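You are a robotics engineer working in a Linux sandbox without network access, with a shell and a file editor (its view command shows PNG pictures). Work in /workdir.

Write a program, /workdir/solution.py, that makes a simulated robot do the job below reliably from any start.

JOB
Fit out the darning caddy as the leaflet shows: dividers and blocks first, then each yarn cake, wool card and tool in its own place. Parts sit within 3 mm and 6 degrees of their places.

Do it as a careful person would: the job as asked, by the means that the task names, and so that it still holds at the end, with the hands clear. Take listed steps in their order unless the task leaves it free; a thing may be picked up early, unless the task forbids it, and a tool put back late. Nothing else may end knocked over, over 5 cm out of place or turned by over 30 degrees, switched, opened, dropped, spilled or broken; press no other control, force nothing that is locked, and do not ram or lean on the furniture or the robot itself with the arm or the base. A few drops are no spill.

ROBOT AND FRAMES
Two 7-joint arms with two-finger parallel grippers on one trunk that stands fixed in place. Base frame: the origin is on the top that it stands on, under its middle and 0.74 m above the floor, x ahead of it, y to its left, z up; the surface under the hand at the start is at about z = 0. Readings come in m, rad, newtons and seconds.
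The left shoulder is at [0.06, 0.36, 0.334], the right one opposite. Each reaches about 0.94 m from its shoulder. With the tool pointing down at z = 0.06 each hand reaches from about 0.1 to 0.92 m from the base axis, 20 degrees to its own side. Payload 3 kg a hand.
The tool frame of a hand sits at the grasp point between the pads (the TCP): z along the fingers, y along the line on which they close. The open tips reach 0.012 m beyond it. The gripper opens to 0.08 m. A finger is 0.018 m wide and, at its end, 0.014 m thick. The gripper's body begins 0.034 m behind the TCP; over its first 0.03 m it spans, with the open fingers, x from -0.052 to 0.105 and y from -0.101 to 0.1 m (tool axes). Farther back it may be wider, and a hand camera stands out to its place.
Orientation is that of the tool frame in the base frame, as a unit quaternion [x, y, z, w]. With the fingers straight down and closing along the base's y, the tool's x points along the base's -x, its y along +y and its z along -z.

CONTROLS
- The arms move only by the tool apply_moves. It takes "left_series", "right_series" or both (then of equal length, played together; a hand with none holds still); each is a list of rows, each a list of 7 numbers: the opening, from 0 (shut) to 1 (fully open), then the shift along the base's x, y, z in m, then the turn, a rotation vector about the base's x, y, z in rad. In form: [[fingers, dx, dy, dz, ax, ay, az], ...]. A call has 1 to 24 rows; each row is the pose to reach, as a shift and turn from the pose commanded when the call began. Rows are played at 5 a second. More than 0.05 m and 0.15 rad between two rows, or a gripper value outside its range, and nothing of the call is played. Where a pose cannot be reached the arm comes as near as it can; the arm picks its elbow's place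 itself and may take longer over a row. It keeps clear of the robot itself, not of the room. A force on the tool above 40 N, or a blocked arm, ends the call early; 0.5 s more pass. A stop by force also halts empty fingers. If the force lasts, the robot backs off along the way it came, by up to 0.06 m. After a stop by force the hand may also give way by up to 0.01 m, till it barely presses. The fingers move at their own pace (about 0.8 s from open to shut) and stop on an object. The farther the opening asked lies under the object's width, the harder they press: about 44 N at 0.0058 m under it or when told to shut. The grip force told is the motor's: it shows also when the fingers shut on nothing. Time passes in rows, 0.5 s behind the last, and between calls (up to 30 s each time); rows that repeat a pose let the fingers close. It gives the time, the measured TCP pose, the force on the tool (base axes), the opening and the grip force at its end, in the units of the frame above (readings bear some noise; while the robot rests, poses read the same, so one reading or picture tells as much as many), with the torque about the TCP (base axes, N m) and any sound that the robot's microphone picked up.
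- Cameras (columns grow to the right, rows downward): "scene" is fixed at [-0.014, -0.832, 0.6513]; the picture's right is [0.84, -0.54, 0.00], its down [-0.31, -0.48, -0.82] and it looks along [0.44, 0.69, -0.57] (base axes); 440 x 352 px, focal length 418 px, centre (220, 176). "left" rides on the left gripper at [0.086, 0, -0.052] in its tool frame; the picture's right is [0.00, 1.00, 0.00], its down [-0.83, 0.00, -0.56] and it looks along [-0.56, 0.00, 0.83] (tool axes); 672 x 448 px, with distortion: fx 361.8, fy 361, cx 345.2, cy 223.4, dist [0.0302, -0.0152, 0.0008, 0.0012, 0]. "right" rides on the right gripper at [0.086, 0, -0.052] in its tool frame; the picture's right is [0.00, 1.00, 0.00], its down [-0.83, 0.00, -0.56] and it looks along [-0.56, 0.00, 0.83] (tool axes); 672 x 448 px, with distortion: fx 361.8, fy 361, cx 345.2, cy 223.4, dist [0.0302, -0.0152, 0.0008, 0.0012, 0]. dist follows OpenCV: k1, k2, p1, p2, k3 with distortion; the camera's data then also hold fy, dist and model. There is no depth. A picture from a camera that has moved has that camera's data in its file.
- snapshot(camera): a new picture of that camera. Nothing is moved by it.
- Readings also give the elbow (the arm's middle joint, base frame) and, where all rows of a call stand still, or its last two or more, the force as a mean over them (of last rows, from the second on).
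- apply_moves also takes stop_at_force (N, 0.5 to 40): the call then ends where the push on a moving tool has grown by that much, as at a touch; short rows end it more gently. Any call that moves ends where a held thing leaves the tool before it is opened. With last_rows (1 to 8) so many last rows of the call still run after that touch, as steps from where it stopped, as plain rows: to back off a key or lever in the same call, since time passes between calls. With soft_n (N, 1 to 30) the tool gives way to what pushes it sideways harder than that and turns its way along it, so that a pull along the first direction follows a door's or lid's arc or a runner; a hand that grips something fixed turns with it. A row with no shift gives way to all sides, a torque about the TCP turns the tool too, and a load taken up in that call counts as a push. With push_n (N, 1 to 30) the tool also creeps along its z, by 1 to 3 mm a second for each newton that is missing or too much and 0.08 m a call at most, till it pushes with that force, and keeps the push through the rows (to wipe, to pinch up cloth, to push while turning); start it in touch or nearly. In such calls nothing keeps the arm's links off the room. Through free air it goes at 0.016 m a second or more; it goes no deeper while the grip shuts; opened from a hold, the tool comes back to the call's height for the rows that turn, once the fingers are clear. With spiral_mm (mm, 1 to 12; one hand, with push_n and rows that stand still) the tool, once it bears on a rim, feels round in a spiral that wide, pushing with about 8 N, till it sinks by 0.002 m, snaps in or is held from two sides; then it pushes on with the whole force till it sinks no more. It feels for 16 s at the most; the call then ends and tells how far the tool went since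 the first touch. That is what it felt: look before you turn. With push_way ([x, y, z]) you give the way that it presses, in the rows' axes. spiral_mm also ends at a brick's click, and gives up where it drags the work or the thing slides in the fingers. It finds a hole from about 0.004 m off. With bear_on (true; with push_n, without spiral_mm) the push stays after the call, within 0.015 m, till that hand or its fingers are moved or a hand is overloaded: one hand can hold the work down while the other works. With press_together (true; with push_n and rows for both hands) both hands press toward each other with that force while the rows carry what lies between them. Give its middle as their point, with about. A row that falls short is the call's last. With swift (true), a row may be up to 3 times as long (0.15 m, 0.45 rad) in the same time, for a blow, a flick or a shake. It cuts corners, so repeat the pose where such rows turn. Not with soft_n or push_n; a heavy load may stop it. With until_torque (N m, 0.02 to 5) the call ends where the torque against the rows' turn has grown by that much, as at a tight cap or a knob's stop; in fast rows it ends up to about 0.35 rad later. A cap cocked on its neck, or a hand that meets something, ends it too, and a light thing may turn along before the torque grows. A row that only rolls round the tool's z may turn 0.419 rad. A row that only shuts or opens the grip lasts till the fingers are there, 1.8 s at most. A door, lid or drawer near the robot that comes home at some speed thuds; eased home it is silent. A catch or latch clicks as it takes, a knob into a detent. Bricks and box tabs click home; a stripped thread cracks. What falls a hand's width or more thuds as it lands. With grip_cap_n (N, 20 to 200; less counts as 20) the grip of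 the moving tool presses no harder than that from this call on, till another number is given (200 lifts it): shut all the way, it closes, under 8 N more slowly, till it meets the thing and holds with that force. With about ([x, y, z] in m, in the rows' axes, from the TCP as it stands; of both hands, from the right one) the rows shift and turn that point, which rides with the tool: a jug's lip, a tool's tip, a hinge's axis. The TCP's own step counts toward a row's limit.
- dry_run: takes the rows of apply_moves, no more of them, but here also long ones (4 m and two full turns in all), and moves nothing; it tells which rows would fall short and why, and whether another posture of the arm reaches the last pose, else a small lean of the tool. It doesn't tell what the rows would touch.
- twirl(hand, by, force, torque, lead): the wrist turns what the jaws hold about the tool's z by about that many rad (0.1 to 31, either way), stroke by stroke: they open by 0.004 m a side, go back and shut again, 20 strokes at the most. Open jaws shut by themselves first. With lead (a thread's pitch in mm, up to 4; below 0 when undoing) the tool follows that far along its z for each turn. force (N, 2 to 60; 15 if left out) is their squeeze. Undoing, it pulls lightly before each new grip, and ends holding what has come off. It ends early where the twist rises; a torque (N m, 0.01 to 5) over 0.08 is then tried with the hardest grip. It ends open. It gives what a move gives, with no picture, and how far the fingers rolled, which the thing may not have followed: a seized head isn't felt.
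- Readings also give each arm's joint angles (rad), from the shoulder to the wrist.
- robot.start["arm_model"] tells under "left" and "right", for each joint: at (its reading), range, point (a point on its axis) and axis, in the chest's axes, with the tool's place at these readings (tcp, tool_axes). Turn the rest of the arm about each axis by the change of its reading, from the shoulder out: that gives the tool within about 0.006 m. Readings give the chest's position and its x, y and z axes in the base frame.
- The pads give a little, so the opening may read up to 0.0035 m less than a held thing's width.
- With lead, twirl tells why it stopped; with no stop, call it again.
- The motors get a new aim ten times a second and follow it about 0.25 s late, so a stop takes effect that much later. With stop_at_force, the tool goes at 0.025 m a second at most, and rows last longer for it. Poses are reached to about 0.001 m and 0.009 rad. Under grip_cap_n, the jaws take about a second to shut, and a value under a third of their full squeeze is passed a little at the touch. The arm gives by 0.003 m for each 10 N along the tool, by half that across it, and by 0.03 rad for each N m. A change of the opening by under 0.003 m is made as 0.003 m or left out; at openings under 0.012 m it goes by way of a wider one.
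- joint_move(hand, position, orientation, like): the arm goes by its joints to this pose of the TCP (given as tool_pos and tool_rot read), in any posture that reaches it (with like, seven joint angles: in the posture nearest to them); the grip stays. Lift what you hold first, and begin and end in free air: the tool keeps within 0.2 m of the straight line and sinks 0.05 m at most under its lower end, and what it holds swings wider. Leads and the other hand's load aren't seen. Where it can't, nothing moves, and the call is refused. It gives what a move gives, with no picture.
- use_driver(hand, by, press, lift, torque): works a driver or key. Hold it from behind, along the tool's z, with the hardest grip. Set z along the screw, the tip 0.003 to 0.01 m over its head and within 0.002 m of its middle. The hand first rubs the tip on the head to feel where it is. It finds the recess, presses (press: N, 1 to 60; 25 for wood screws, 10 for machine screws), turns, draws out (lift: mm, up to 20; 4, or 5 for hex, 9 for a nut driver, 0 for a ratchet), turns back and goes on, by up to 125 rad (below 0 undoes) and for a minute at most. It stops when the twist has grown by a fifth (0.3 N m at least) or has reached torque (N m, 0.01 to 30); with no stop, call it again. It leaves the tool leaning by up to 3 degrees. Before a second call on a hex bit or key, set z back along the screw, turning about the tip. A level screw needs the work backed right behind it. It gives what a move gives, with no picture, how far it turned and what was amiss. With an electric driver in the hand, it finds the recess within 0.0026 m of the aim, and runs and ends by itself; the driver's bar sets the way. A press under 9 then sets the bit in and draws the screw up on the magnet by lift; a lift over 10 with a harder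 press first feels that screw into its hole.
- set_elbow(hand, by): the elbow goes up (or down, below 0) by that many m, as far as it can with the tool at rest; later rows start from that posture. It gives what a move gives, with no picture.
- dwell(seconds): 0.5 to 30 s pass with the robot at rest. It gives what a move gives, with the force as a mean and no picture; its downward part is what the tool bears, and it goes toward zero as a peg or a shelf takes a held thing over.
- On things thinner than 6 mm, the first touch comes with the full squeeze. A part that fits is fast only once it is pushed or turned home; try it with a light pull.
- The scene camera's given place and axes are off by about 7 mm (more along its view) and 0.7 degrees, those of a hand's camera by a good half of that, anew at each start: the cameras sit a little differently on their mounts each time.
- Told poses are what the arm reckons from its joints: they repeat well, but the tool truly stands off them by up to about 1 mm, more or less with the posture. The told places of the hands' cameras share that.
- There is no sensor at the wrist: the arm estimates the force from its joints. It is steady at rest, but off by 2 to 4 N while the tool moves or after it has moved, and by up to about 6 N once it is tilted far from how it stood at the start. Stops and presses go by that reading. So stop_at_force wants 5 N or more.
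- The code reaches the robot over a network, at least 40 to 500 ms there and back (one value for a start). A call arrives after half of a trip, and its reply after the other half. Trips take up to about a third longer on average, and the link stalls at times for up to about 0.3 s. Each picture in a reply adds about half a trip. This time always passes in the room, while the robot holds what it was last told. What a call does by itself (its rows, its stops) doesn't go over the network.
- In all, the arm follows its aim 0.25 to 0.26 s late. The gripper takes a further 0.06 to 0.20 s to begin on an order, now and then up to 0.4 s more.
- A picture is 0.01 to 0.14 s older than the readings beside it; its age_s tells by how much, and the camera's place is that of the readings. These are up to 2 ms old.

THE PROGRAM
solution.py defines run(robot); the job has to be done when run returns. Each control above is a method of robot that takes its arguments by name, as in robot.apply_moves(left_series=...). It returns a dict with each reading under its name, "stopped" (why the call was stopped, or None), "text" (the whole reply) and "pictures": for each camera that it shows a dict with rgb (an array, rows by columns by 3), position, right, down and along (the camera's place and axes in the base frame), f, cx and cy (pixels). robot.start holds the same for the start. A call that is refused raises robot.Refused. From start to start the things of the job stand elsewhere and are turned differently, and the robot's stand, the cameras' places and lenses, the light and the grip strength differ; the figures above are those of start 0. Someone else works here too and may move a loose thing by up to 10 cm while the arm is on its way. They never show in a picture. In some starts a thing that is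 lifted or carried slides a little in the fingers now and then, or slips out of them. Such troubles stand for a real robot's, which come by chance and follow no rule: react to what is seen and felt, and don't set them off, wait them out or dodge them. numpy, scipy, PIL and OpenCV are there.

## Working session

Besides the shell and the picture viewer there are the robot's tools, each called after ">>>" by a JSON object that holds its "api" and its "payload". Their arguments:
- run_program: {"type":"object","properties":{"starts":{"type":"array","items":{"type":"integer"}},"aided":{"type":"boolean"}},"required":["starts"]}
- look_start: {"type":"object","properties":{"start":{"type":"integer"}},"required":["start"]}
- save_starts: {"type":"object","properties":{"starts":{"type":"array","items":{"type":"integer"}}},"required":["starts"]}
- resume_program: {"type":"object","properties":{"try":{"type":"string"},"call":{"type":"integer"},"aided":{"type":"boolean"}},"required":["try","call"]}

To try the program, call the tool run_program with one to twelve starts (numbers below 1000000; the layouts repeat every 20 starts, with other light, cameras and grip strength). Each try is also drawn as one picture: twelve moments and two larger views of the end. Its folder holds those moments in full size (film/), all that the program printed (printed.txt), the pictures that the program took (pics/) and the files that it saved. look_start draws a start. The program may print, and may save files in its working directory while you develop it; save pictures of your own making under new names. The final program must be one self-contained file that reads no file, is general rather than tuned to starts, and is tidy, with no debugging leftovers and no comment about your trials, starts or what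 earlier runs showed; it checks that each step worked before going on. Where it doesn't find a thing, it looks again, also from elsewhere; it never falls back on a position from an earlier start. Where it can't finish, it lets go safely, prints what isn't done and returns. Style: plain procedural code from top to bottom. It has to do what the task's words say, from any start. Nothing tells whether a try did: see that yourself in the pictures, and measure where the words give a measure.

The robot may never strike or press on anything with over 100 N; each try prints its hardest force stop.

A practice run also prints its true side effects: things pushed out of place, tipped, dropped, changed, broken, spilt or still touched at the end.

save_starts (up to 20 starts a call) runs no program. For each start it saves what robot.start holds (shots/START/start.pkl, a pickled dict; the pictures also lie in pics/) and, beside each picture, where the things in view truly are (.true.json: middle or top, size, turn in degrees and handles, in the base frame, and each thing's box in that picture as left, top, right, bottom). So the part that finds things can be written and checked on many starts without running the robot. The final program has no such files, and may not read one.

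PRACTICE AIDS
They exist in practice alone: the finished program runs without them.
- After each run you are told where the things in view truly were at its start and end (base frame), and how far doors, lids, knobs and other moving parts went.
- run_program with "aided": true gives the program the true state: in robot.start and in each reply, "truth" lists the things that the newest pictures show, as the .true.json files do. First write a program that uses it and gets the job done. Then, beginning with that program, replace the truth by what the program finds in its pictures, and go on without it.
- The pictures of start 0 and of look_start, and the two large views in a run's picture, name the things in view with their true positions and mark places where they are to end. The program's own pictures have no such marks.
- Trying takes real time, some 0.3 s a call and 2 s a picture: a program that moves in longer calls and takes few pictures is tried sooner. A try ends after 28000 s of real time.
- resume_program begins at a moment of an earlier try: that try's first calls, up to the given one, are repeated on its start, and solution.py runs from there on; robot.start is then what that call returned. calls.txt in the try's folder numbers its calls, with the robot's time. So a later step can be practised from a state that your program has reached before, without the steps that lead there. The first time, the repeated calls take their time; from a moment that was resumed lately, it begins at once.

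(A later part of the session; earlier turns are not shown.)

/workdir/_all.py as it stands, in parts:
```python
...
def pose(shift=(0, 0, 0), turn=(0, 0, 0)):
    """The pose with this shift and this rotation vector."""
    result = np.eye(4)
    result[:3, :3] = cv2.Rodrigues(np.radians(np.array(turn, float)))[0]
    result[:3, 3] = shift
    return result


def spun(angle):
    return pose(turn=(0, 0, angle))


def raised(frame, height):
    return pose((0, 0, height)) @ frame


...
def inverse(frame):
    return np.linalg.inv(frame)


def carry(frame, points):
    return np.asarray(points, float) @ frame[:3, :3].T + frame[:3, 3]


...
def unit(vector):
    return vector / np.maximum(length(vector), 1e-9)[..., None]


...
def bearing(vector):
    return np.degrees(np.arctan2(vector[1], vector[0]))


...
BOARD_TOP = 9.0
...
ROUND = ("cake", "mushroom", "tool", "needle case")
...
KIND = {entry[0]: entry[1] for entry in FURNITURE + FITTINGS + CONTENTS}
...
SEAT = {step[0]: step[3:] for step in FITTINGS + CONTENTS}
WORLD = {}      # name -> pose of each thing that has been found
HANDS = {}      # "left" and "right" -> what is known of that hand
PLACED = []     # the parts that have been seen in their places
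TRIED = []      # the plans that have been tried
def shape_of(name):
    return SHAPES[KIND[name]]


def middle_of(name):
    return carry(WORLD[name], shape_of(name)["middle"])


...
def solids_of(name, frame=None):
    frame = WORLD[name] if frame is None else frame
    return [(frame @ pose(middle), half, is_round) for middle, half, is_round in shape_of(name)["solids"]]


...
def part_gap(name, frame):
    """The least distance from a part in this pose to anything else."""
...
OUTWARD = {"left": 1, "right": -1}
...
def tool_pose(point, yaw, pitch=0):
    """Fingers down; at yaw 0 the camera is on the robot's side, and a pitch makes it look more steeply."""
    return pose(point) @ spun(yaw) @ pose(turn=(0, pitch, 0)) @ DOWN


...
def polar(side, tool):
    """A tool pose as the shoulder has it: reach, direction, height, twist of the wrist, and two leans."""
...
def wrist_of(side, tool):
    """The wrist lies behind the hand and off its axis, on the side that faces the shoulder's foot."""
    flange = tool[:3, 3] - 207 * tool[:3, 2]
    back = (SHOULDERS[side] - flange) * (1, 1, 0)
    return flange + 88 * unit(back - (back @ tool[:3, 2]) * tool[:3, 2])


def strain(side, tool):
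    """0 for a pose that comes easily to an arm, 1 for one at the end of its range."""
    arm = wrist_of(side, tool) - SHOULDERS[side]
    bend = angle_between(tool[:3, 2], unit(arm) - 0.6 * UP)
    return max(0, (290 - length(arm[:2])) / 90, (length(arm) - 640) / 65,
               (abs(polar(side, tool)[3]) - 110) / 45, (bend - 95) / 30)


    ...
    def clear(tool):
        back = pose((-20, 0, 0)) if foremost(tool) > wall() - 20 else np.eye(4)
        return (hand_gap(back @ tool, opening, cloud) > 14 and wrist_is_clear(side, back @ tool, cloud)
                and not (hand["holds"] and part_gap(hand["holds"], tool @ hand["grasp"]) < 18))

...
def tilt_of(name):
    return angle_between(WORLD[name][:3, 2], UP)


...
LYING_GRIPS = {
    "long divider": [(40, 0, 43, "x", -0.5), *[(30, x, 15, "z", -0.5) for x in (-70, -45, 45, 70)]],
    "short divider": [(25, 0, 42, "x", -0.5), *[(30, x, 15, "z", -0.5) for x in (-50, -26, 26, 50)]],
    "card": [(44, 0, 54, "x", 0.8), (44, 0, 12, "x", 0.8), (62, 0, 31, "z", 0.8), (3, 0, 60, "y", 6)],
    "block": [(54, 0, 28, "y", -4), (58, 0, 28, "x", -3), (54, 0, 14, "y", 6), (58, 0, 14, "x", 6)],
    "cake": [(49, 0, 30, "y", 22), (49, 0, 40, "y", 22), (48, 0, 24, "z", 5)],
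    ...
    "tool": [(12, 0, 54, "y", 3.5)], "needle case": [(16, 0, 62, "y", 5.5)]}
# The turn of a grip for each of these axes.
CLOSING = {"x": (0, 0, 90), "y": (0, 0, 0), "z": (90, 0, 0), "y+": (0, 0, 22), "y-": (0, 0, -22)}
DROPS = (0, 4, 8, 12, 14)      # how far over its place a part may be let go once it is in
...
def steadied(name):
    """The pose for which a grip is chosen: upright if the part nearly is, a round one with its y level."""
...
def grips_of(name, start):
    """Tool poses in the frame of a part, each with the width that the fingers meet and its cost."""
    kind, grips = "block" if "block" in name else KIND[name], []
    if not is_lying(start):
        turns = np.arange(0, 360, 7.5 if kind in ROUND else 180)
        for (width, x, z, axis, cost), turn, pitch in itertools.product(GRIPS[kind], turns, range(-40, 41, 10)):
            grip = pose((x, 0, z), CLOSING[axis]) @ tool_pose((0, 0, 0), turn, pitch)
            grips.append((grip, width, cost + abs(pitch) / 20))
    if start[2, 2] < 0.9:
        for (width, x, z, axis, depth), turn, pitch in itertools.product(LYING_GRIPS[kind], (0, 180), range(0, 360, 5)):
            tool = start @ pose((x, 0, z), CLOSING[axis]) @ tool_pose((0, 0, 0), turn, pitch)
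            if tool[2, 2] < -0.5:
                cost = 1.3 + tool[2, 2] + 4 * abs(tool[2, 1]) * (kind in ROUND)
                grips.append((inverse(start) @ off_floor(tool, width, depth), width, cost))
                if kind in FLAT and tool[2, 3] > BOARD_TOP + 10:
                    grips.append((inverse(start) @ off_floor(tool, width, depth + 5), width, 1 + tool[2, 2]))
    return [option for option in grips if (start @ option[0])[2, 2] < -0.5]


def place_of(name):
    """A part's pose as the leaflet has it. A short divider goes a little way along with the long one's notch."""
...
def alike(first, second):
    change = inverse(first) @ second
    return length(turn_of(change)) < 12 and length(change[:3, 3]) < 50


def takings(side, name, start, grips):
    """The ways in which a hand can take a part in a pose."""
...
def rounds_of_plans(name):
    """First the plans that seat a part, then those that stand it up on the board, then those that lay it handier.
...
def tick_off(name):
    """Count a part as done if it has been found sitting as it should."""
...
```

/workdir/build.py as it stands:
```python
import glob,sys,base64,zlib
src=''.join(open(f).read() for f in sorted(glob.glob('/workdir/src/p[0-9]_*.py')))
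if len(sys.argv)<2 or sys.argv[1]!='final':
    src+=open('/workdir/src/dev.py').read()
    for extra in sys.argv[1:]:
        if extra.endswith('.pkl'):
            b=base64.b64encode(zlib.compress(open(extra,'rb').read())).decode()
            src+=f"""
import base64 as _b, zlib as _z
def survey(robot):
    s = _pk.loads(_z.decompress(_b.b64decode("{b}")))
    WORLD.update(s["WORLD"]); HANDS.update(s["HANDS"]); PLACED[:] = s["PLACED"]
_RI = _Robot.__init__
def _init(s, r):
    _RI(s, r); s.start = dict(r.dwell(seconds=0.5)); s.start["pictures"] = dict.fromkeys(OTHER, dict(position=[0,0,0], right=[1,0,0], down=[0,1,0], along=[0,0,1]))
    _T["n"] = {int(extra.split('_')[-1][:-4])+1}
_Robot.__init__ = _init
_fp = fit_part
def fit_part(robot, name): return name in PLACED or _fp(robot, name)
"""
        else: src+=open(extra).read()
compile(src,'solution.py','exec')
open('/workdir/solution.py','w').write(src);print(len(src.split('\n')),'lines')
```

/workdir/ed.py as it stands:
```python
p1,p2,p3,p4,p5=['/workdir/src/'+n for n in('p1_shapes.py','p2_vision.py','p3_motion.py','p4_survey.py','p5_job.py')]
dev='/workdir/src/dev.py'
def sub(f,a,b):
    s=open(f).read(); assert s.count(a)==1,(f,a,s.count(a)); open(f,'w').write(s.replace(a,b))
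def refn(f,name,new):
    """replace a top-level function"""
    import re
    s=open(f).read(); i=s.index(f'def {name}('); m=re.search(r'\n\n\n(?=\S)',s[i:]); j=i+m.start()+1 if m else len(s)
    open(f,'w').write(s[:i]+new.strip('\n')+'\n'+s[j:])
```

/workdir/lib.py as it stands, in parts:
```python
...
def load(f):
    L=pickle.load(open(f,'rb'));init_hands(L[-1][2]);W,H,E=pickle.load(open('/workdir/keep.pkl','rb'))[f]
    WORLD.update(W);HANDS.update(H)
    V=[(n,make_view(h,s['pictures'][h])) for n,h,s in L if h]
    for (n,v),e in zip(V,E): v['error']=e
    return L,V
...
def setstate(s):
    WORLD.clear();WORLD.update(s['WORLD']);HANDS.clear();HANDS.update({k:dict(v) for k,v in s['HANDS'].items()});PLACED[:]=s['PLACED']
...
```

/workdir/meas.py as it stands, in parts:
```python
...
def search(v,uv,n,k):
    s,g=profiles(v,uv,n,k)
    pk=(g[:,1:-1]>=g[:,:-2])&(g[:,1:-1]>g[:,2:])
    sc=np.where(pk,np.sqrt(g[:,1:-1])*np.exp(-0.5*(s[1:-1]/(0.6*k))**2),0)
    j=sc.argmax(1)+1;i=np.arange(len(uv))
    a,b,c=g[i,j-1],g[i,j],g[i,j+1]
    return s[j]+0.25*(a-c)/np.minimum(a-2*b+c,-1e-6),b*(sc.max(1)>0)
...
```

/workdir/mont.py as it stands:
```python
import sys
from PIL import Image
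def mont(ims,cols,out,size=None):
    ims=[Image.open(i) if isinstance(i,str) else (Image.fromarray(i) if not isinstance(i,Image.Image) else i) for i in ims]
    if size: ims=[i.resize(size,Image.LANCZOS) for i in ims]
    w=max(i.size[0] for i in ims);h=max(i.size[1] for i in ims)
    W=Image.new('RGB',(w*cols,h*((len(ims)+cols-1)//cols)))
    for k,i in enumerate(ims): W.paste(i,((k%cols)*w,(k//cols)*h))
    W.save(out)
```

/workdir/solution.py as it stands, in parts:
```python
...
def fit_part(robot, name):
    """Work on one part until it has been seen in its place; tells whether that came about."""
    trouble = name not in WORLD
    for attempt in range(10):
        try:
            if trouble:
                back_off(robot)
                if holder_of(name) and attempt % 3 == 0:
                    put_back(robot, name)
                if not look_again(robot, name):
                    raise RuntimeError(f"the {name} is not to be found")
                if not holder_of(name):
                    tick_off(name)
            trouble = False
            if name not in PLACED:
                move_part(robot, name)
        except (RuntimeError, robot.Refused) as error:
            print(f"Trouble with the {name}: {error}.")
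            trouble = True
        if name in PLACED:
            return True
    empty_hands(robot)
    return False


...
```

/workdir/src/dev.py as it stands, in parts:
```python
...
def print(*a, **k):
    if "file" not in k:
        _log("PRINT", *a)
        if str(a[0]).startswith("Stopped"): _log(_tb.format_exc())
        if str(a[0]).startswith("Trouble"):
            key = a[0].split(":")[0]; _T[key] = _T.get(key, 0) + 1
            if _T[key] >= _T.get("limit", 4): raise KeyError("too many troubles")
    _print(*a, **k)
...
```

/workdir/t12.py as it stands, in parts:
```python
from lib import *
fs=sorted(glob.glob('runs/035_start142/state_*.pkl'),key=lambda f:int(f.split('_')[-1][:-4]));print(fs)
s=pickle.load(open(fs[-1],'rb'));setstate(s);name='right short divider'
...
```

```bash
cd /workdir && cp final_051.py solution.py && head -c 2500 drop.py; echo ------; head -c 1500 ds.py; nproc; free -m; python3 -c "import mujoco" ; python3 -c "import pybullet"; python3 -c "import numba"; ls runs | tail -20
```

```text
def _truth_near(name):
    ts = [t for t in _T.get("truth", []) if isinstance(t, dict) and KIND[name].split()[-1] in t["name"].replace("hook", "tool").replace("pick", "tool")]
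    if not ts or name not in WORLD: return ""
    t = min(ts, key=lambda t: length(1000 * np.array(t["centre"]) - middle_of(name)))
    return f"truth d={_r(1000 * np.array(t['centre']) - middle_of(name), 0)} tilt {t['tilt']}"
_T["truth_near"] = _truth_near
_T["limit"] = 5
_D = {"done": set(), "rng": None}
_insert = insert
def insert(robot, name, plan):
    if _D["rng"] is None: _D["rng"] = np.random.default_rng(int(abs(HANDS["left"]["fix"][0, 3]) * 1e4))
    rng = _D["rng"]
    if name not in _D["done"] and rng.random() < _T.get("share", {}).get(KIND[name], 0):
        side = plan["side"]; hand = HANDS[side]
        way = route(side, raised(seat_of(name, plan["goal"]), 52) @ inverse(hand["grasp"]))
        make_way(robot, side, way); way = route(side, raised(seat_of(name, plan['goal']), 52) @ inverse(hand['grasp']))
        u = 1 if _T.get("far") else rng.random()
        k = 0 if u < 0.5 else int(rng.integers(1, 5)) if u < 0.85 else int(rng.integers(4, max(5, len(way) - 1)))
        _D["done"].add(name); _log("NOTE drop at row", k, "of", len(way), _r(way[k][:3, 3], 0))
        if k: play(robot, side, way[:k])
        hand["fingers"] = min(80, hand["width"] + 8); hand["holds"] = None
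        play(robot, side, [hand["aim"]] * 2 + way[k:k + 2]); rest(robot); hand["fingers"] = 0
        raise RuntimeError(f"the {name} was dropped for a test")
    _D["done"].add(name)
    _insert(robot, name, plan)
------
import pickle,glob
def datasets():
    return sorted(glob.glob('/workdir/runs/009_*/log.pkl')+glob.glob('/workdir/runs/010_*/log.pkl'))
import numpy as np
NAMES=['long divider','left short divider','right short divider','yellow cake','teal cake','red cake','slotted block','drilled block','mushroom','blue card','pink card','green card','loom pick','crochet hook','latch hook','needle case']
def truth_of(L):
    tr=L[-1][2]['truth']; assert len(tr)==16,len(tr)
    return dict(zip(NAMES,tr))
def truth_of(L):
    tr={}
    for n,h,s in L:
        for t in s['truth']: tr[(t['name'],round(t['centre'][0],2),round(t['centre'][1],2))]=t
    kinds={'yarn cake':'cake','small darning mushroom':'mushroom','darning wool card':'card','short loom pick':'tool','short crochet hook':'tool','latch hook':'tool'}
    return [(kinds.get(t['name'],t['name']),1000*np.array(t['centre']),t) for t in tr.values()]
2
               total        used        free      shared  buff/cache   available
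Mem:            3984         405        3511          13         363        3579
Swap:              0           0           0
049_start214
049_start215
049_start216
050_start220
050_start221
050_start222
050_start223
050_start225
050_start226
050_start233
050_start238
051_start240
051_start243
051_start245
051_start246
051_start252
051_start254
051_start257
051_start259
052_start245Traceback (most recent call last):
  File "<string>", line 1, in <module>
    import pybullet
ModuleNotFoundError: No module named 'pybullet'
Traceback (most recent call last):
  File "<string>", line 1, in <module>
    import numba
ModuleNotFoundError: No module named 'numba'
```

```bash
cd /workdir && cat > tumble.py <<'E'
"""drop parts onto my own model of the scene -> resting poses"""
from lib import *
import mujoco
rng=np.random.default_rng(1)
def geom(frame,half,is_round):
    q=Rotation.from_matrix(frame[:3,:3]).as_quat()[[3,0,1,2]]
    s=(half[[0,2]] if is_round else half)/1000
    return f'<geom type="{"cylinder" if is_round else "box"}" size="{" ".join(map(str,s))}" pos="{" ".join(map(str,frame[:3,3]/1000))}" quat="{" ".join(map(str,q))}" density="600" friction="0.6 0.005 0.0005" condim="6" solref="0.004 1"/>'
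def drop(name,frame,vel):
    fixed=''.join(geom(*s) for n in WORLD if n!=name for s in solids_of(n))
    own=''.join(geom(*s) for s in solids_of(name,np.eye(4)))
    m=mujoco.MjModel.from_xml_string(f'<mujoco><option timestep="0.001"/><worldbody><geom type="plane" size="2 2 1" condim="6" friction="0.6 0.005 0.0005"/>{fixed}<body><freejoint/>{own}</body></worldbody></mujoco>')
    d=mujoco.MjData(m); d.qpos[:3]=frame[:3,3]/1000; d.qpos[3:]=Rotation.from_matrix(frame[:3,:3]).as_quat()[[3,0,1,2]]; d.qvel[:]=vel
    mujoco.mj_step(m,d,2000)
    T=pose(1000*d.qpos[:3]); T[:3,:3]=Rotation.from_quat(d.qpos[[4,5,6,3]]).as_matrix(); return T
cases=[]
runs=sorted(glob.glob('runs/049_*')+glob.glob('runs/050_*'))
order=list(SEAT)
for k in range(int(sys.argv[1])):
    name=order[k%len(order)]
    run=runs[rng.integers(len(runs))]
    fs=sorted(glob.glob(run+'/state_*.pkl'),key=lambda f:int(f.split('_')[-1][:-4]))
    s=next(s for f in fs for s in [pickle.load(open(f,'rb'))] if len(s['PLACED'])==order.index(name))
    setstate(s)
    if name not in WORLD: continue
    seat=place_of(name); home=WORLD[name]
    u=0 if rng.random()<0.5 else rng.random()
    p=seat[:3,3]*(1-u)+home[:3,3]*u+rng.normal(size=3)*(10,10,0); p[2]=rng.uniform(95,125)
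    T=pose(p,rng.normal(size=3)*(12,12,0))@spun(bearing(seat[:3,0])+rng.normal()*(10+60*u))
    v=np.r_[unit((seat-home)[:3,3]*(1,1,0))*rng.uniform(0,0.17),rng.normal(size=3)*1.5]
    F=drop(name,T,v); WORLD[name]=F
    cases.append((run,name,{'WORLD':dict(WORLD),'HANDS':s['HANDS'],'PLACED':s['PLACED']}))
pickle.dump(cases,open('cases.pkl','wb'));print(len(cases))
E
time python3 tumble.py 480
cat > plan_test.py <<'E'
from lib import *
cases=pickle.load(open('cases.pkl','rb'))
kinds=sys.argv[1].split(',')
import collections
c=collections.Counter()
for i,(run,name,s) in enumerate(cases):
    if kinds!=['all'] and not any(k in name for k in kinds): continue
    setstate(s); TRIED.clear()
    tick_off(name)
    if name in PLACED: c[KIND[name],'in']+=1; continue
    start=steadied(name); gr=grips_of(name,start)
    T=[k for side in HANDS for k in takings(side,name,start,gr) if k['cost']<6 and -OUTWARD[side]*wrist_of(side,start@k['grip'])[1]<120]
    cl=[]
    for k in T:
        if not any(k['side']==o['side'] and alike(k['grip'],o['grip']) for o in cl): cl.append(k)
    c[KIND[name],'none' if not T else 'few' if len(cl)<3 else 'ok']+=1
    if len(cl)<3: print(i,name,len(T),len(cl),carry(inverse(WORLD['caddy']),middle_of(name)).round(),WORLD[name][2,:3],round(WORLD['caddy'][0,3]),flush=True)
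for k in sorted(c): print(k,c[k])
E
time python3 plan_test.py all
```

```text
480
7 yellow cake 0 0 [32. 60. 42.] [-0.64  0.28  0.71] 305
14 loom pick 0 0 [-33. -56.  58.] [-0.01  1.    0.01] 356
21 teal cake 0 0 [139. 235.  23.] [-0.97  0.25 -0.  ] 357
23 yellow cake 0 0 [32. 60. 42.] [-0.57 -0.4   0.72] 305
27 green card 1 1 [  67. -144.    3.] [0. 1. 0.] 304
28 latch hook 0 0 [ -26. -109.   36.] [-0.36 -0.62  0.69] 306
29 crochet hook 0 0 [  70. -146.    6.] [-0.94 -0.35  0.  ] 355
31 needle case 0 0 [   4. -130.   41.] [-0.02 -0.99  0.14] 354
33 left short divider 5 2 [ -7. 135.   2.] [ 0. -1.  0.] 354
37 teal cake 0 0 [31. 64. 51.] [ 0.12 -0.88  0.47] 355
45 crochet hook 0 0 [  17. -130.    6.] [ 0.97  0.24 -0.  ] 356
65 left short divider 0 0 [-43. 124.  13.] [0.   0.89 0.45] 355
71 yellow cake 0 0 [31. 59. 44.] [-0.69  0.34  0.64] 355
74 pink card 0 0 [  30. -114.   21.] [ 0.95 -0.32  0.  ] 306
76 latch hook 0 0 [-118.  -66.    6.] [-0.33 -0.94 -0.  ] 356
78 loom pick 0 0 [ -28. -134.   37.] [ 0.41 -0.91  0.07] 353
91 green card 0 0 [  21. -137.   18.] [-0.76 -0.66  0.  ] 354
92 latch hook 0 0 [  -9. -111.   34.] [ 0.32 -0.69  0.65] 356
93 crochet hook 0 0 [ 38. -91.  48.] [-0.8   0.55 -0.23] 356
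94 loom pick 0 0 [  21. -133.    6.] [ 0.56  0.83 -0.  ] 306
95 needle case 0 0 [  38. -132.    8.] [-0.69  0.72 -0.  ] 355
104 mushroom 0 0 [  72. -199.   31.] [-0.95 -0.28  0.15] 304
110 loom pick 0 0 [ -31. -228.   35.] [-0.64 -0.77 -0.  ] 356
111 needle case 5 2 [ -35. -233.   36.] [ 0.88 -0.47 -0.  ] 306
117 teal cake 0 0 [36. -0. 45.] [ 0.05 -0.71  0.7 ] 306
119 yellow cake 0 0 [34. 60. 43.] [-0.59  0.2   0.78] 355
126 loom pick 5 2 [ -70. -268.   21.] [ 0.88  0.22 -0.41] 357
143 needle case 0 0 [ -62. -184.    8.] [ 1.    0.08 -0.  ] 355
146 right short divider 0 0 [17. 45. 43.] [ 0.   -0.58 -0.81] 355
151 yellow cake 0 0 [31. 61. 42.] [-0.71 -0.03  0.7 ] 356
152 mushroom 0 0 [-58. -19.  45.] [0.66 0.65 0.38] 354
153 blue card 3 1 [  33. -141.   17.] [-0.75 -0.67  0.  ] 357
157 crochet hook 0 0 [-447.  -70.   -2.] [ 0.8  -0.59 -0.  ] 355
159 needle case 0 0 [ -62. -128.   27.] [ 0.74  0.36 -0.57] 357
166 red cake 0 0 [ 29. -62.  45.] [ 0.   -0.75  0.66] 355
169 blue card 0 0 [  62. -260.    3.] [-0.  1.  0.] 304
172 latch hook 0 0 [ -70. -126.    5.] [ 0.24 -0.97 -0.  ] 356
174 loom pick 0 0 [  -7. -138.    6.] [-0.13  0.99  0.  ] 356
175 needle case 0 0 [  35. -133.    8.] [ 0.73  0.68 -0.  ] 306
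189 crochet hook 0 0 [-52.  11.  56.] [ 0.42 -0.9  -0.05] 353
191 needle case 0 0 [  31. -134.    8.] [-0.69 -0.73 -0.  ] 306
196 drilled block 6 2 [-29. -68.  57.] [0.55 0.53 0.64] 305
Still running in the background as job /tmp/bash_jobs.1000/0663d0101893 (pid 3636).
real	0m16.847s
user	0m16.814s
sys	0m0.104s
```

```bash
cd /workdir && for d in runs/0[3-5]*; do if ! grep -q "dropped for a test" $d/solution.py; then echo "$(basename $d): $(grep -h 'slipped\|left the\|Not done\|neither' $d/printed.txt | sed 's/Trouble with //; s/the \(.*\): the .* slipped out of the fingers./SLIP \1;/; s/the \(.*\): neither.*/NOGRIP \1;/' | uniq | cut -c1-60 | tr '\n' ' ')"; fi; done | awk -F: '{n++; if (length($2)>2) print} END{print n}'
```

```text
032_start136: SLIP green card; 
033_start131: NOGRIP green card; 
036_start163: NOGRIP mushroom; 
036_start167: SLIP drilled block; SLIP crochet hook; 
038_start163: SLIP mushroom; 
039_start163: SLIP mushroom; the mushroom: the right hand was stopped: stopped in row 2 ( 
040_start163: NOGRIP mushroom; 
041_start163: NOGRIP mushroom; 
043_start171: SLIP drilled block; 
043_start175: SLIP drilled block; NOGRIP drilled block; 
048_start188: NOGRIP blue card; 
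049_start209: SLIP slotted block; SLIP mushroom; 
049_start211: SLIP crochet hook; 
050_start221: SLIP drilled block; 
051_start243: SLIP drilled block; 
051_start245: SLIP drilled block; NOGRIP drilled block; Not done: drilled block, teal cake, red cake, yellow cake, m 
052_start245: Not done: teal cake, red cake, yellow cake, mushroom, blue c 
66
```

```bash
cd /workdir; tail -n +43 /tmp/bash_jobs.1000/0663d0101893/stdout | grep -v "hook\|pick\|needle" | head -70
```

```text
196 drilled block 6 2 [-29. -68.  57.] [0.55 0.53 0.64] 305
198 red cake 0 0 [ 34. -59.  42.] [-0.6   0.21  0.77] 355
199 yellow cake 0 0 [31. 61. 42.] [-0.69  0.15  0.71] 305
203 green card 3 2 [  32. -117.   22.] [-0.   -0.73 -0.68] 356
217 blue card 0 0 [  20. -132.   18.] [-0.76  0.64  0.  ] 306
229 teal cake 0 0 [37.  1. 44.] [-0.19 -0.65  0.74] 357
233 blue card 0 0 [-4. -5. 64.] [-0.58  0.75  0.31] 353
235 green card 8 2 [ 43. 146.   3.] [-0. -1.  0.] 355
245 teal cake 0 0 [ 20. 127.  25.] [ 0.75 -0.66  0.  ] 355
278 red cake 0 0 [32. 57. 32.] [ 0.38 -0.92 -0.  ] 355
290 right short divider 0 0 [  7. 124.   2.] [-0. -1.  0.] 355
293 teal cake 0 0 [36. -0. 45.] [-0.23 -0.67  0.7 ] 306
310 red cake 0 0 [ 29. -60.  32.] [-0.23 -0.97 -0.  ] 354
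312 mushroom 4 2 [-60. -21.  47.] [-0.29  0.86  0.42] 305
326 red cake 0 0 [ 27. -61.  32.] [-0.  0.  1.] 304
342 red cake 0 0 [ 28. -62.  45.] [-0.21 -0.74  0.64] 355
345 blue card 0 0 [  64. -225.   15.] [0.01 0.91 0.42] 305
347 green card 2 2 [ 100. -127.    3.] [-0. -1.  0.] 355
358 red cake 0 0 [ 28. -61.  32.] [-0.  0.  1.] 355
361 blue card 0 0 [  95. -240.   32.] [-0.   0.6  0.8] 306
392 mushroom 0 0 [  55. -302.   18.] [-0.71 -0.67 -0.23] 304
401 left short divider 0 0 [26. 31. 43.] [ 0.01 -0.59 -0.81] 355
```

```bash
cd /workdir && kill -- -$(cat /tmp/bash_jobs.1000/0663d0101893/pid); for r in 036_start167 043_start171 043_start175 049_start209 049_start211 050_start221 032_start136; do echo "== $r"; grep -B6 "slipped" runs/$r/trace.txt | cut -c1-230 | grep -v "meas\|rim\|still"; done; grep -h "grasp v" runs/049_*/trace.txt runs/050_*/trace.txt | wc -l
```

```text
== 036_start167
[227 426s] PART drilled block
[231 434s] PLAN drilled block [432.6 -64.4 9.0 yaw 179.1 tilt 0.1] right cost 1.7 open 78.0 rel 68.0 drop 0 final True grip [0.0, 0.0, 44.0] pitch 0 take [476.0, 38.0, 53.0, -84.0, 0.0, 0.0] leave [344.0, 52.0, 61.0, 83.0, -0.0, -
[239 451s]   took op 53.8
[240 455s] PRINT Trouble with the drilled block: the drilled block slipped out of the fingers.
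--
[379 822s] NOTE confirm drilled block True [347.0, -420.0, 31.0] tilt 0 
[381 822s] PLAN drilled block [346.8 -419.7 9.1 yaw 30.0 tilt 0.1] right cost 4.1 open 78.0 rel 68.0 drop 4 final True grip [0.0, 0.0, 44.0] pitch 30 take [293.0, -12.0, 53.0, -3.0, -0.0, 30.0] leave [344.0, 52.0, 63.0, -97.0, -0.
[388 849s]   took op 54.199999999999996
[389 851s] PRINT Trouble with the drilled block: the drilled block slipped out of the fingers.
--
[823 1697s] DONE latch hook cpu 470
[823 1697s] PART crochet hook
[827 1718s] PLAN crochet hook [296.1 -204.5 13.9 yaw 0.2 tilt 0.1] left cost 1.5 open 36.0 rel 26.0 drop 0 final True grip [0.0, 0.0, 57.0] pitch 0 take [612.0, -67.0, 71.0, 22.0, 0.0, -0.0] leave [481.0, -66.0, 92.0, 21.0, 0.0, -
[834 1730s]   took op 11.299999999999999
[835 1734s] PRINT Trouble with the crochet hook: the crochet hook slipped out of the fingers.
== 043_start171
[250 517s] DONE slotted block cpu 99
[250 517s] PART drilled block
[254 526s] PLAN drilled block [526.0 37.0 9.0 yaw 164.2 tilt 0.1] left cost 1.1 open 78.0 rel 68.0 drop 0 final True grip [0.0, 0.0, 44.0] pitch 0 take [567.0, -35.0, 53.0, 64.0, 0.0, 0.0] leave [438.0, -53.0, 61.0, -82.0, 0.0, 0.
[260 538s]   shut 53.9 [0.7, -0.6, 1.1]
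[262 542s] PRINT Trouble with the drilled block: the drilled block slipped out of the fingers.
== 043_start175
[244 413s] PLAN drilled block [499.7 -79.8 9.1 yaw -0.2 tilt 0.0] right cost 0.8 open 80.0 rel 72.0 drop 0 final True grip [0.0, 0.0, 44.0] pitch 0 take [521.0, 33.0, 53.0, 12.0, 0.0, 0.0] leave [377.0, 46.0, 61.0, -1.0, 0.0, -0.0
[250 422s]   shut 58.4 [1.4, -0.3, 1.4]
[251 424s]   took op 58.4
[252 426s] PRINT Trouble with the drilled block: the drilled block slipped out of the fingers.
== 049_start209
[183 339s] DONE right short divider cpu 84
[183 339s] PART slotted block
[187 348s] PLAN slotted block [473.8 111.3 9.1 yaw -102.7 tilt 0.1] left cost 1.6 open 80.0 rel 72.0 drop 0 final True grip [0.0, 0.0, 44.0] pitch 0 take [483.0, -31.0, 53.0, 63.0, -0.0, -0.0] leave [386.0, -47.0, 61.0, 2.0, -0.0,
[193 360s]   shut 57.8 [-0.2, -1.7, 2.3]
[195 364s] PRINT Trouble with the slotted block: the slotted block slipped out of the fingers.
--
[482 976s] NOTE confirm mushroom True [285.0, -370.0, 51.0] tilt 0 
[482 976s] NOTE again mushroom True [285.0, -370.0, 51.0] tilt 0 
[485 987s] PLAN mushroom [284.7 -369.7 8.9 yaw 1.6 tilt 0.0] left cost 2.4 open 43.0 rel 33.0 drop 0 final True grip [0.0, 0.0, 66.0] pitch 10 take [764.0, -73.0, 75.0, 37.0, 0.0, -10.0] leave [430.0, -52.0, 82.0, -81.0, 0.0, -10.
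[493 1009s]   shut 18.7 [-0.8, -1.2, 0.1]
[494 1012s] PRINT Trouble with the mushroom: the mushroom slipped out of the fingers.
== 049_start211
[616 1174s]   reply apply_moves stopped in row 4 (right hand): the force on the tool changed by as much as was asked; the commanded pose now lies on the row's line, as far along as the tool got
[616 1174s]   sunk False 0 19.1 F [1.7, 0.6, 2.3]
[620 1179s]   grasp v184 s=0.64 moved [-0.1, -0.3, -2.0] [0.7, -0.2, -0.1]
[630 1195s] PRINT Trouble with the crochet hook: the crochet hook slipped out of the fingers.
== 050_start221
[215 372s] DONE slotted block cpu 82
[215 372s] PART drilled block
[219 379s] PLAN drilled block [454.3 -122.9 9.1 yaw -80.9 tilt 0.0] right cost 1.5 open 80.0 rel 72.0 drop 0 final True grip [0.0, 0.0, 44.0] pitch 0 take [460.0, 31.0, 53.0, -67.0, 0.0, 0.0] leave [344.0, 52.0, 61.0, -7.0, 0.0, -
[225 391s]   shut 58.1 [-0.2, -0.7, 0.1]
[227 394s] PRINT Trouble with the drilled block: the drilled block slipped out of the fingers.
== 032_start136
[542 1008s]   took op 42.9
[544 1014s]   reply apply_moves right hand out of reach, approached as far as the arm can: row 3 (row 3: the arm would meet the robot's body; short by 0.008 m and 0.052 rad)
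[544 1014s] NOTE both [[-0.2, -0.6, -0.5], [2.4, 0.9, -1.4]]
[547 1024s] PRINT Trouble with the green card: it found no way there; nothing moved.
[548 1027s] PRINT Trouble with the green card: the green card slipped out of the fingers.
262
```

```bash
cd /workdir && python3 - <<'E'
from ed import *
sub(p5,'''# The turn of a grip for each of these axes.
''','''# More of these, taken less gladly, for parts that are perched on other things and leave the fingers little room.
PERCHED_GRIPS = {
    "block": [(54, 0, 28, "y", -12), (58, 0, 28, "x", -11), (44, 0, 22, "z", -3), (44, 0, 22, "z", -12)],
    "cake": [(49, 0, 30, "y", 4), (49, 0, 40, "y", 4), (49, 0, 8, "y", 4), (48, 0, 24, "z", -8)],
    "mushroom": [(19, 0, 62, "y", 4), (19, 0, 72, "y", 4), (50, 0, 8, "y", 5)]}
# The turn of a grip for each of these axes.
''')
sub(p5,'''    if start[2, 2] < 0.9:
        for (width, x, z, axis, depth), turn, pitch in itertools.product(LYING_GRIPS[kind], (0, 180), range(0, 360, 5)):
            tool = start @ pose((x, 0, z), CLOSING[axis]) @ tool_pose((0, 0, 0), turn, pitch)
            if tool[2, 2] < -0.5:
                cost = 1.3 + tool[2, 2] + 4 * abs(tool[2, 1]) * (kind in ROUND)
''','''    if start[2, 2] < 0.9:
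        perched = carry(start, shape_of(name)["cloud"])[:, 2].min() > BOARD_TOP + 4
        ways = [(*way, 0) for way in LYING_GRIPS[kind]] + [(*way, 1.5) for way in PERCHED_GRIPS.get(kind, []) * perched]
        for (width, x, z, axis, depth, dislike), turn, pitch in itertools.product(ways, (0, 180), range(0, 360, 5)):
            tool = start @ pose((x, 0, z), CLOSING[axis]) @ tool_pose((0, 0, 0), turn, pitch)
            if tool[2, 2] < -0.5:
                cost = dislike + 1.3 + tool[2, 2] + 4 * abs(tool[2, 1]) * (kind in ROUND)
''')
sub(p5,'''        ways = [(*way, 0) for way in LYING_GRIPS[kind]] + [(*way, 1.5) for way in PERCHED_GRIPS.get(kind, []) * perched]
''','''        ways = [(*way, 0) for way in LYING_GRIPS[kind]]
        ways += [(*way, 1.5) for way in PERCHED_GRIPS.get(kind, []) if perched]
''')
E
cat > q2.py <<'E'
from lib import *
import collections
setstate(pickle.load(open('runs/052_start245/plan_41.pkl','rb')))
name='drilled block'; start=steadied(name); gr=grips_of(name,start)
for side in HANDS:
    T=list(takings(side,name,start,gr))
    print(side,collections.Counter((k['width'],k['opening'],int(k['cost'])) for k in T))
t=time.time()
for pl in rounds_of_plans(name):
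    print(len(pl),time.time()-t,collections.Counter((p['side'],p['width']) for p in pl))
    for p in [p for p in pl if p['side']=='right'][:3]: print(p['side'],p['width'],p['cost'],polar(p['side'],p['start']@p['grip']),polar(p['side'],p['goal']@p['grip']))
E
(timeout 500 python3 q2.py > o1.txt 2>&1 &) ; timeout 540 python3 plan_test.py cake,mushroom; cat o1.txt
```

```text
7 yellow cake 0 0 [32. 60. 42.] [-0.64  0.28  0.71] 305
21 teal cake 0 0 [139. 235.  23.] [-0.97  0.25 -0.  ] 357
23 yellow cake 0 0 [32. 60. 42.] [-0.57 -0.4   0.72] 305
71 yellow cake 6 2 [31. 59. 44.] [-0.69  0.34  0.64] 355
104 mushroom 0 0 [  72. -199.   31.] [-0.95 -0.28  0.15] 304
117 teal cake 0 0 [36. -0. 45.] [ 0.05 -0.71  0.7 ] 306
119 yellow cake 0 0 [34. 60. 43.] [-0.59  0.2   0.78] 355
151 yellow cake 0 0 [31. 61. 42.] [-0.71 -0.03  0.7 ] 356
166 red cake 0 0 [ 29. -62.  45.] [ 0.   -0.75  0.66] 355
198 red cake 0 0 [ 34. -59.  42.] [-0.6   0.21  0.77] 355
199 yellow cake 0 0 [31. 61. 42.] [-0.69  0.15  0.71] 305
229 teal cake 0 0 [37.  1. 44.] [-0.19 -0.65  0.74] 357
245 teal cake 0 0 [ 20. 127.  25.] [ 0.75 -0.66  0.  ] 355
278 red cake 0 0 [32. 57. 32.] [ 0.38 -0.92 -0.  ] 355
left Counter({(54, 78.0, 5): 7, (58, 80.0, 3): 5, (58, 80.0, 5): 4, (58, 80.0, 2): 4, (54, 78.0, 4): 3, (54, 78.0, 3): 3, (58, 80.0, 4): 3, (54, 78.0, 6): 1, (58, 80.0, 6): 1})
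right Counter({(58, 80.0, 2): 5, (58, 80.0, 7): 3, (58, 80.0, 3): 3, (58, 80.0, 6): 3, (58, 80.0, 8): 3, (58, 80.0, 9): 2, (58, 80.0, 4): 2, (54, 78.0, 1): 1, (54, 78.0, 3): 1, (58, 80.0, 5): 1})
1914 14.323848962783813 Counter({('left', 54): 1033, ('left', 58): 605, ('right', 58): 276})
right 58 4.34313423788156 [333.83  53.45  91.09 -31.92 -33.52  17.22] [658.26  56.48  54.72  48.52  -0.    65.  ]
right 58 4.369771768876545 [334.01  53.37  90.26 -28.83 -33.08   8.37] [488.31  36.02  54.02   8.98  -0.    55.  ]
right 58 4.648357843651746 [333.91  53.41  90.72 -30.38 -33.26  12.8 ] [658.27  56.45  54.41  48.55  -0.    60.  ]
314 82.19305109977722 Counter({('right', 58): 149, ('left', 58): 99, ('right', 54): 38, ('left', 54): 28})
right 54 2.7130413998637555 [331.44  49.76  84.87 -66.87  40.74  39.95] [523.02  38.43  50.74   6.57   0.    -0.  ]
right 54 2.806084093282948 [331.44  49.76  84.87 -66.87  40.74  39.95] [516.99  39.34  50.74 -24.34   0.    -0.  ]
right 54 3.0359106556482445 [331.44  49.76  84.87 -66.87  40.74  39.95] [532.43  37.99  50.74  37.01   0.    -0.  ]
```

```bash
cd /workdir && python3 - <<'E'
import glob,re,collections,numpy as np
R=collections.defaultdict(list)
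for d in sorted(glob.glob('runs/04[3-9]_*')+glob.glob('runs/050_*')+glob.glob('runs/03[3-7]_*')):
    if 'dropped for a test' in open(d+'/solution.py').read(): continue
    try: L=open(d+'/trace.txt').read().split('\n')
    except: continue
    first=False;out=[]
    for l in L:
        m=re.search(r'PART (.*)',l)
        if m: part=m.group(1)
        if 'took op' in l: first=True
        m=re.search(r'grasp v\d+ s=\S+ moved (\[.*?\]) (\[.*?\])',l)
        if m and first:
            first=False; s=np.array(eval(m.group(1)));t=np.array(eval(m.group(2)))
            R[part].append((s[2],np.linalg.norm(t)))
            if abs(s[2])>1.8: out.append(f'{part} {s[2]} {np.linalg.norm(t):.0f}°')
        if 'slipped' in l: out.append('OUT '+part)
    if out: print(d[5:],out)
print(len(R['long divider']))
E
```

```text
036_start160 ['pink card 2.0 1°', 'blue card 3.0 0°']
036_start161 ['green card 2.6 1°', 'blue card -4.2 1°']
036_start162 ['green card 1.9 1°']
036_start165 ['green card 1.9 1°', 'pink card 2.9 2°', 'blue card 2.9 1°']
036_start166 ['long divider 3.7 0°', 'left short divider 2.3 1°']
036_start167 ['OUT drilled block', 'drilled block -2.9 0°', 'drilled block -3.7 0°', 'drilled block 2.8 0°', 'OUT drilled block', 'blue card -2.4 1°', 'OUT crochet hook']
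037_start163 ['mushroom -2.6 6°']
043_start168 ['slotted block -7.0 0°', 'drilled block -7.4 1°', 'mushroom -17.2 1°', 'pink card -2.9 1°', 'blue card 1.9 1°']
043_start169 ['pink card 2.5 1°', 'blue card 3.2 1°', 'latch hook -1.9 1°']
043_start170 ['blue card 2.3 0°', 'latch hook -1.9 1°']
043_start171 ['right short divider -8.9 1°', 'OUT drilled block', 'green card 1.9 1°', 'latch hook -2.3 2°']
043_start172 ['green card 2.2 0°', 'pink card 1.9 1°', 'blue card 2.6 1°']
043_start173 ['drilled block -3.1 0°', 'latch hook -2.4 1°']
043_start174 ['drilled block -10.2 0°', 'green card -1.9 1°']
043_start175 ['OUT drilled block']
047_start183 ['blue card -5.1 1°']
048_start186 ['green card 2.3 1°', 'pink card 2.1 1°', 'loom pick -2.3 0°']
048_start188 ['green card 2.0 1°', 'pink card 2.0 1°', 'blue card 2.3 0°', 'loom pick -2.6 1°']
048_start192 ['green card 2.8 1°', 'pink card 2.4 1°', 'blue card 2.7 0°', 'needle case -2.2 0°']
048_start197 ['right short divider 2.0 1°', 'pink card 2.7 1°']
048_start199 ['blue card 1.9 1°', 'latch hook -1.9 1°']
048_start203 ['left short divider 2.2 1°', 'mushroom 2.5 1°', 'mushroom 2.5 1°', 'pink card 2.3 1°', 'blue card 2.7 1°']
049_start208 ['blue card 3.0 0°']
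049_start209 ['OUT slotted block', 'OUT mushroom']
049_start210 ['latch hook -2.4 0°']
049_start211 ['green card -2.3 1°', 'OUT crochet hook']
049_start212 ['left short divider -3.3 0°', 'blue card 2.0 0°']
049_start214 ['blue card 2.3 0°', 'pink card 1.9 1°', 'latch hook -2.1 1°']
049_start215 ['slotted block -2.4 0°', 'blue card 2.3 0°', 'green card 2.0 1°', 'latch hook -2.0 2°']
049_start216 ['blue card 2.4 1°']
050_start220 ['mushroom -2.3 1°', 'blue card 2.9 0°', 'pink card 2.4 1°', 'green card 2.5 0°']
050_start221 ['OUT drilled block', 'pink card 2.0 0°', 'green card 2.2 1°']
050_start222 ['blue card 2.0 1°']
050_start223 ['green card 2.2 0°']
050_start225 ['blue card 2.8 1°', 'green card 2.2 1°', 'loom pick -1.9 0°']
050_start226 ['blue card 1.9 1°', 'pink card -3.0 1°', 'latch hook -2.5 0°']
050_start233 ['left short divider -4.3 0°']
050_start238 ['pink card 2.3 1°', 'green card -3.4 0°']
40
```

```bash
cd /workdir && python3 mkres.py s245.pkl 3 && python3 build.py x_res.txt
```

```text
2246 lines
```

>>> {"api": "resume_program", "payload": {"try": "051_start245", "call": 249}}

```text
start 245: the program ran to its end; ended at 751 s after 126 calls; force stops 0; side effects: none; picture: runs/053_start245/film.png
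truly, at the start (base frame, m): long divider middle [0.328, 0.26, 0.039], turned -90.0 degrees; short divider middle [0.29, 0.26, 0.038], turned -90.0 degrees; short divider middle [0.252, 0.26, 0.038], turned -90.0 degrees; yarn cake middle [0.501, 0.347, 0.033], turned 156.0 degrees; yarn cake middle [0.401, 0.398, 0.033], turned -17.0 degrees; yarn cake middle [0.423, 0.054, 0.033], turned 108.0 degrees; slotted block middle [0.455, -0.04, 0.031], turned 86.0 degrees; drilled block middle [0.472, -0.135, 0.031], turned 0.0 degrees; small darning mushroom middle [0.336, -0.506, 0.044], turned 40.0 degrees; darning wool card middle [0.423, -0.351, 0.044], turned -90.0 degrees; darning wool card middle [0.423, -0.219, 0.044], turned -90.0 degrees; darning wool card middle [0.423, -0.285, 0.044], turned -90.0 degrees; short loom pick middle [0.295, -0.336, 0.058], turned -90.0 degrees; short crochet hook middle [0.295, -0.204, 0.058], turned -90.0 degrees; latch hook middle [0.295, -0.292, 0.058], turned -90.0 degrees; needle case middle [0.295, -0.248, 0.05], turned -90.0 degrees
truly, at the end (base frame, m): long divider middle [0.305, -0.03, 0.043], turned -90.0 degrees; short divider middle [0.305, 0.0, 0.042], turned 180.0 degrees; short divider middle [0.305, -0.06, 0.042], turned 180.0 degrees; yarn cake middle [0.423, 0.054, 0.033], turned 108.0 degrees; slotted block middle [0.273, 0.03, 0.039], turned 90.0 degrees; drilled block middle [0.273, -0.09, 0.039], turned -90.0 degrees; small darning mushroom middle [0.336, -0.506, 0.044], turned 40.0 degrees; darning wool card middle [0.423, -0.351, 0.044], turned -90.0 degrees; darning wool card middle [0.423, -0.219, 0.044], turned -90.0 degrees; darning wool card middle [0.423, -0.285, 0.044], turned -90.0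 degrees; short loom pick middle [0.295, -0.336, 0.058], turned -90.0 degrees; short crochet hook middle [0.295, -0.204, 0.058], turned -90.0 degrees; latch hook middle [0.295, -0.292, 0.058], turned -90.0 degrees; needle case middle [0.295, -0.248, 0.05], turned -90.0 degrees
Not done: teal cake, red cake, yellow cake, mushroom, blue card, pink card, green card, latch hook, crochet hook, loom pick, needle case.
```

```bash
cd /workdir; cut -c1-260 runs/053_start245/trace.txt | grep -v "meas\|watcher\|NOTE\|joints" | head -60
```

```text
[0 0s] PART drilled block
[29 485s]   find caddy True [307.2 -30.4 9.8 yaw 0.0 tilt 0.0] 0.68 v 0 8
[29 485s]   find drilled block True [394.5 -528.6 28.9 yaw 106.6 tilt 89.9] 0.38 v 0 8
[29 485s]   find drilled block True [287.8 -79.9 53.0 yaw -17.4 tilt 53.9] 0.78 v 0 8
[41 531s]   find drilled block True [288.1 -80.2 53.3 yaw -17.7 tilt 53.9] 0.90 v 8 3
[41 531s]   plans 1914 108 False
[44 568s]   reply dry_run left hand would fall short: row 4, 5, 6, 7, 8, 9, 10, 11, 12 (row 4: the arm would meet the other arm; short by 0.038 m and 0.14 rad; no clear posture reaches the last pose from here; it does with the tool turned by [-0.192, 0.192, 0.
[44 568s]   flaw 1914 1403 left [514.0, -65.0, 85.0, -71.0, -39.0, 32.0] [409.0, -24.0, 51.0, 9.0, 0.0, -5.0]
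[46 568s]   flaw 1403 1403 left [494.0, -66.0, 90.0, 5.0, 33.0, 5.0] [430.0, -24.0, 54.0, -81.0, -0.0, -40.0]
[46 568s] PLAN drilled block [288.1 -80.2 53.3 yaw -17.7 tilt 53.9] left cost 3.8 open 80.0 rel 72.0 drop 0 final False grip [0.0, 17.0, 44.7] pitch 40 take [494.0, -66.0, 90.0, 5.0, 33.0, 5.0] leave [430.0, -24.0, 54.0, -81.0, -0.0, -40.0]
[50 577s]   still drilled block True [285.8 -81.4 53.4 yaw -17.0 tilt 54.0] v11 s=0.91
[53 582s]   shut 58.4 [0.3, 0.4, 1.4]
[54 584s]   took op 58.4
[58 594s]   grasp v12 s=0.75 moved [1.3, -2.8, 3.9] [-9.2, -1.5, 1.0]
[60 601s]   reply apply_moves stopped in row 21 (left hand): the force on the tool changed by as much as was asked; the commanded pose now lies on the row's line, as far along as the tool got
[77 628s]   find drilled block True [440.8 180.7 9.2 yaw -61.1 tilt 0.0] 0.96 v 13 3
[77 628s]   plans 29 1 True
[83 672s]   flaw 29 29 left [421.0, -25.0, 53.0, -81.0, 0.0, 0.0] [498.0, -65.0, 62.0, 20.0, 0.0, -0.0]
[83 672s] PLAN drilled block [440.8 180.7 9.2 yaw -61.1 tilt 0.0] left cost 1.4 open 80.0 rel 72.0 drop 0 final True grip [0.0, 0.0, 44.0] pitch 0 take [421.0, -25.0, 53.0, -81.0, 0.0, 0.0] leave [498.0, -65.0, 62.0, 20.0, 0.0, -0.0]
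[87 680s]   still drilled block True [440.8 180.6 9.2 yaw -61.2 tilt 0.1] v16 s=0.92
[90 685s]   shut 58.4 [-0.4, -0.5, 1.1]
[91 687s]   took op 58.4
[91 687s]   rim 49
[91 687s]   rim 54
[95 695s]   caddy check 0.84
[103 709s]   grasp v19 s=0.85 moved [-0.2, -0.3, 0.2] [-0.3, -0.1, -0.1]
[114 726s]   sunk True 0 0.0 F [0.1, -0.3, 2.5]
[120 732s] DONE drilled block cpu 286
[125 751s] PRINT Not done: teal cake, red cake, yellow cake, mushroom, blue card, pink card, green card, latch hook, crochet hook, loom pick, needle case.
[125 751s] END cpu 286 MB 274
```

```bash
cd /workdir && python3 build.py final && sed -e 's/name=order\[k%len(order)\]/name=order[3+k%2]/; s/cases.pkl/cases_b.pkl/' tumble.py > tumble_b.py && python3 tumble_b.py 300 && cat > plan_full.py <<'E'
from lib import *
cases=pickle.load(open('cases_b.pkl','rb'))
import collections
c=collections.Counter(); part=int(sys.argv[1]); t0=time.time()
def fine(side,T): return -OUTWARD[side]*wrist_of(side,T)[1]<120 and strain(side,T)<0.9
for i,(run,name,s) in enumerate(cases):
    if i//2%2!=part: continue
    if time.time()-t0>500: break
    setstate(s); TRIED.clear()
    tick_off(name)
    if name in PLACED: c['in']+=1; continue
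    if tilt_of(name)<3 and WORLD[name][2,3]<10 and part_gap(name,raised(WORLD[name],22))>20: c['free upright']+=1; continue
    start=steadied(name); gr=grips_of(name,start)
    T=[k for side in HANDS for k in takings(side,name,start,gr) if k['cost']<7 and fine(side,start@k['grip'])]
    cl=[]
    for k in T:
        if not any(k['side']==o['side'] and alike(k['grip'],o['grip']) for o in cl): cl.append(k)
    c['none' if not T else 'few' if len(cl)<3 else 'ok']+=1
    if len(cl)<3: print(i,name,len(T),len(cl),carry(inverse(WORLD['caddy']),middle_of(name)).round(),WORLD[name][2,:3],round(WORLD['caddy'][0,3]),flush=True)
print(i,dict(c))
E
(python3 plan_full.py 0 > o1.txt 2>&1 &); python3 plan_full.py 1 > o2.txt 2>&1; sleep 8; cat o1.txt o2.txt
```

```text
2135 lines
300
184 slotted block 0 0 [127.  81.  29.] [-1. -0.  0.] 355
299 {'ok': 144, 'free upright': 5, 'none': 1}
26 slotted block 0 0 [115.  71.  27.] [ 0. -1.  0.] 355
126 slotted block 0 0 [128.  37.  29.] [-1. -0. -0.] 357
299 drilled block 0 0 [118. -99.  27.] [0. 1. 0.] 355
299 {'ok': 144, 'none': 3, 'free upright': 3}
```

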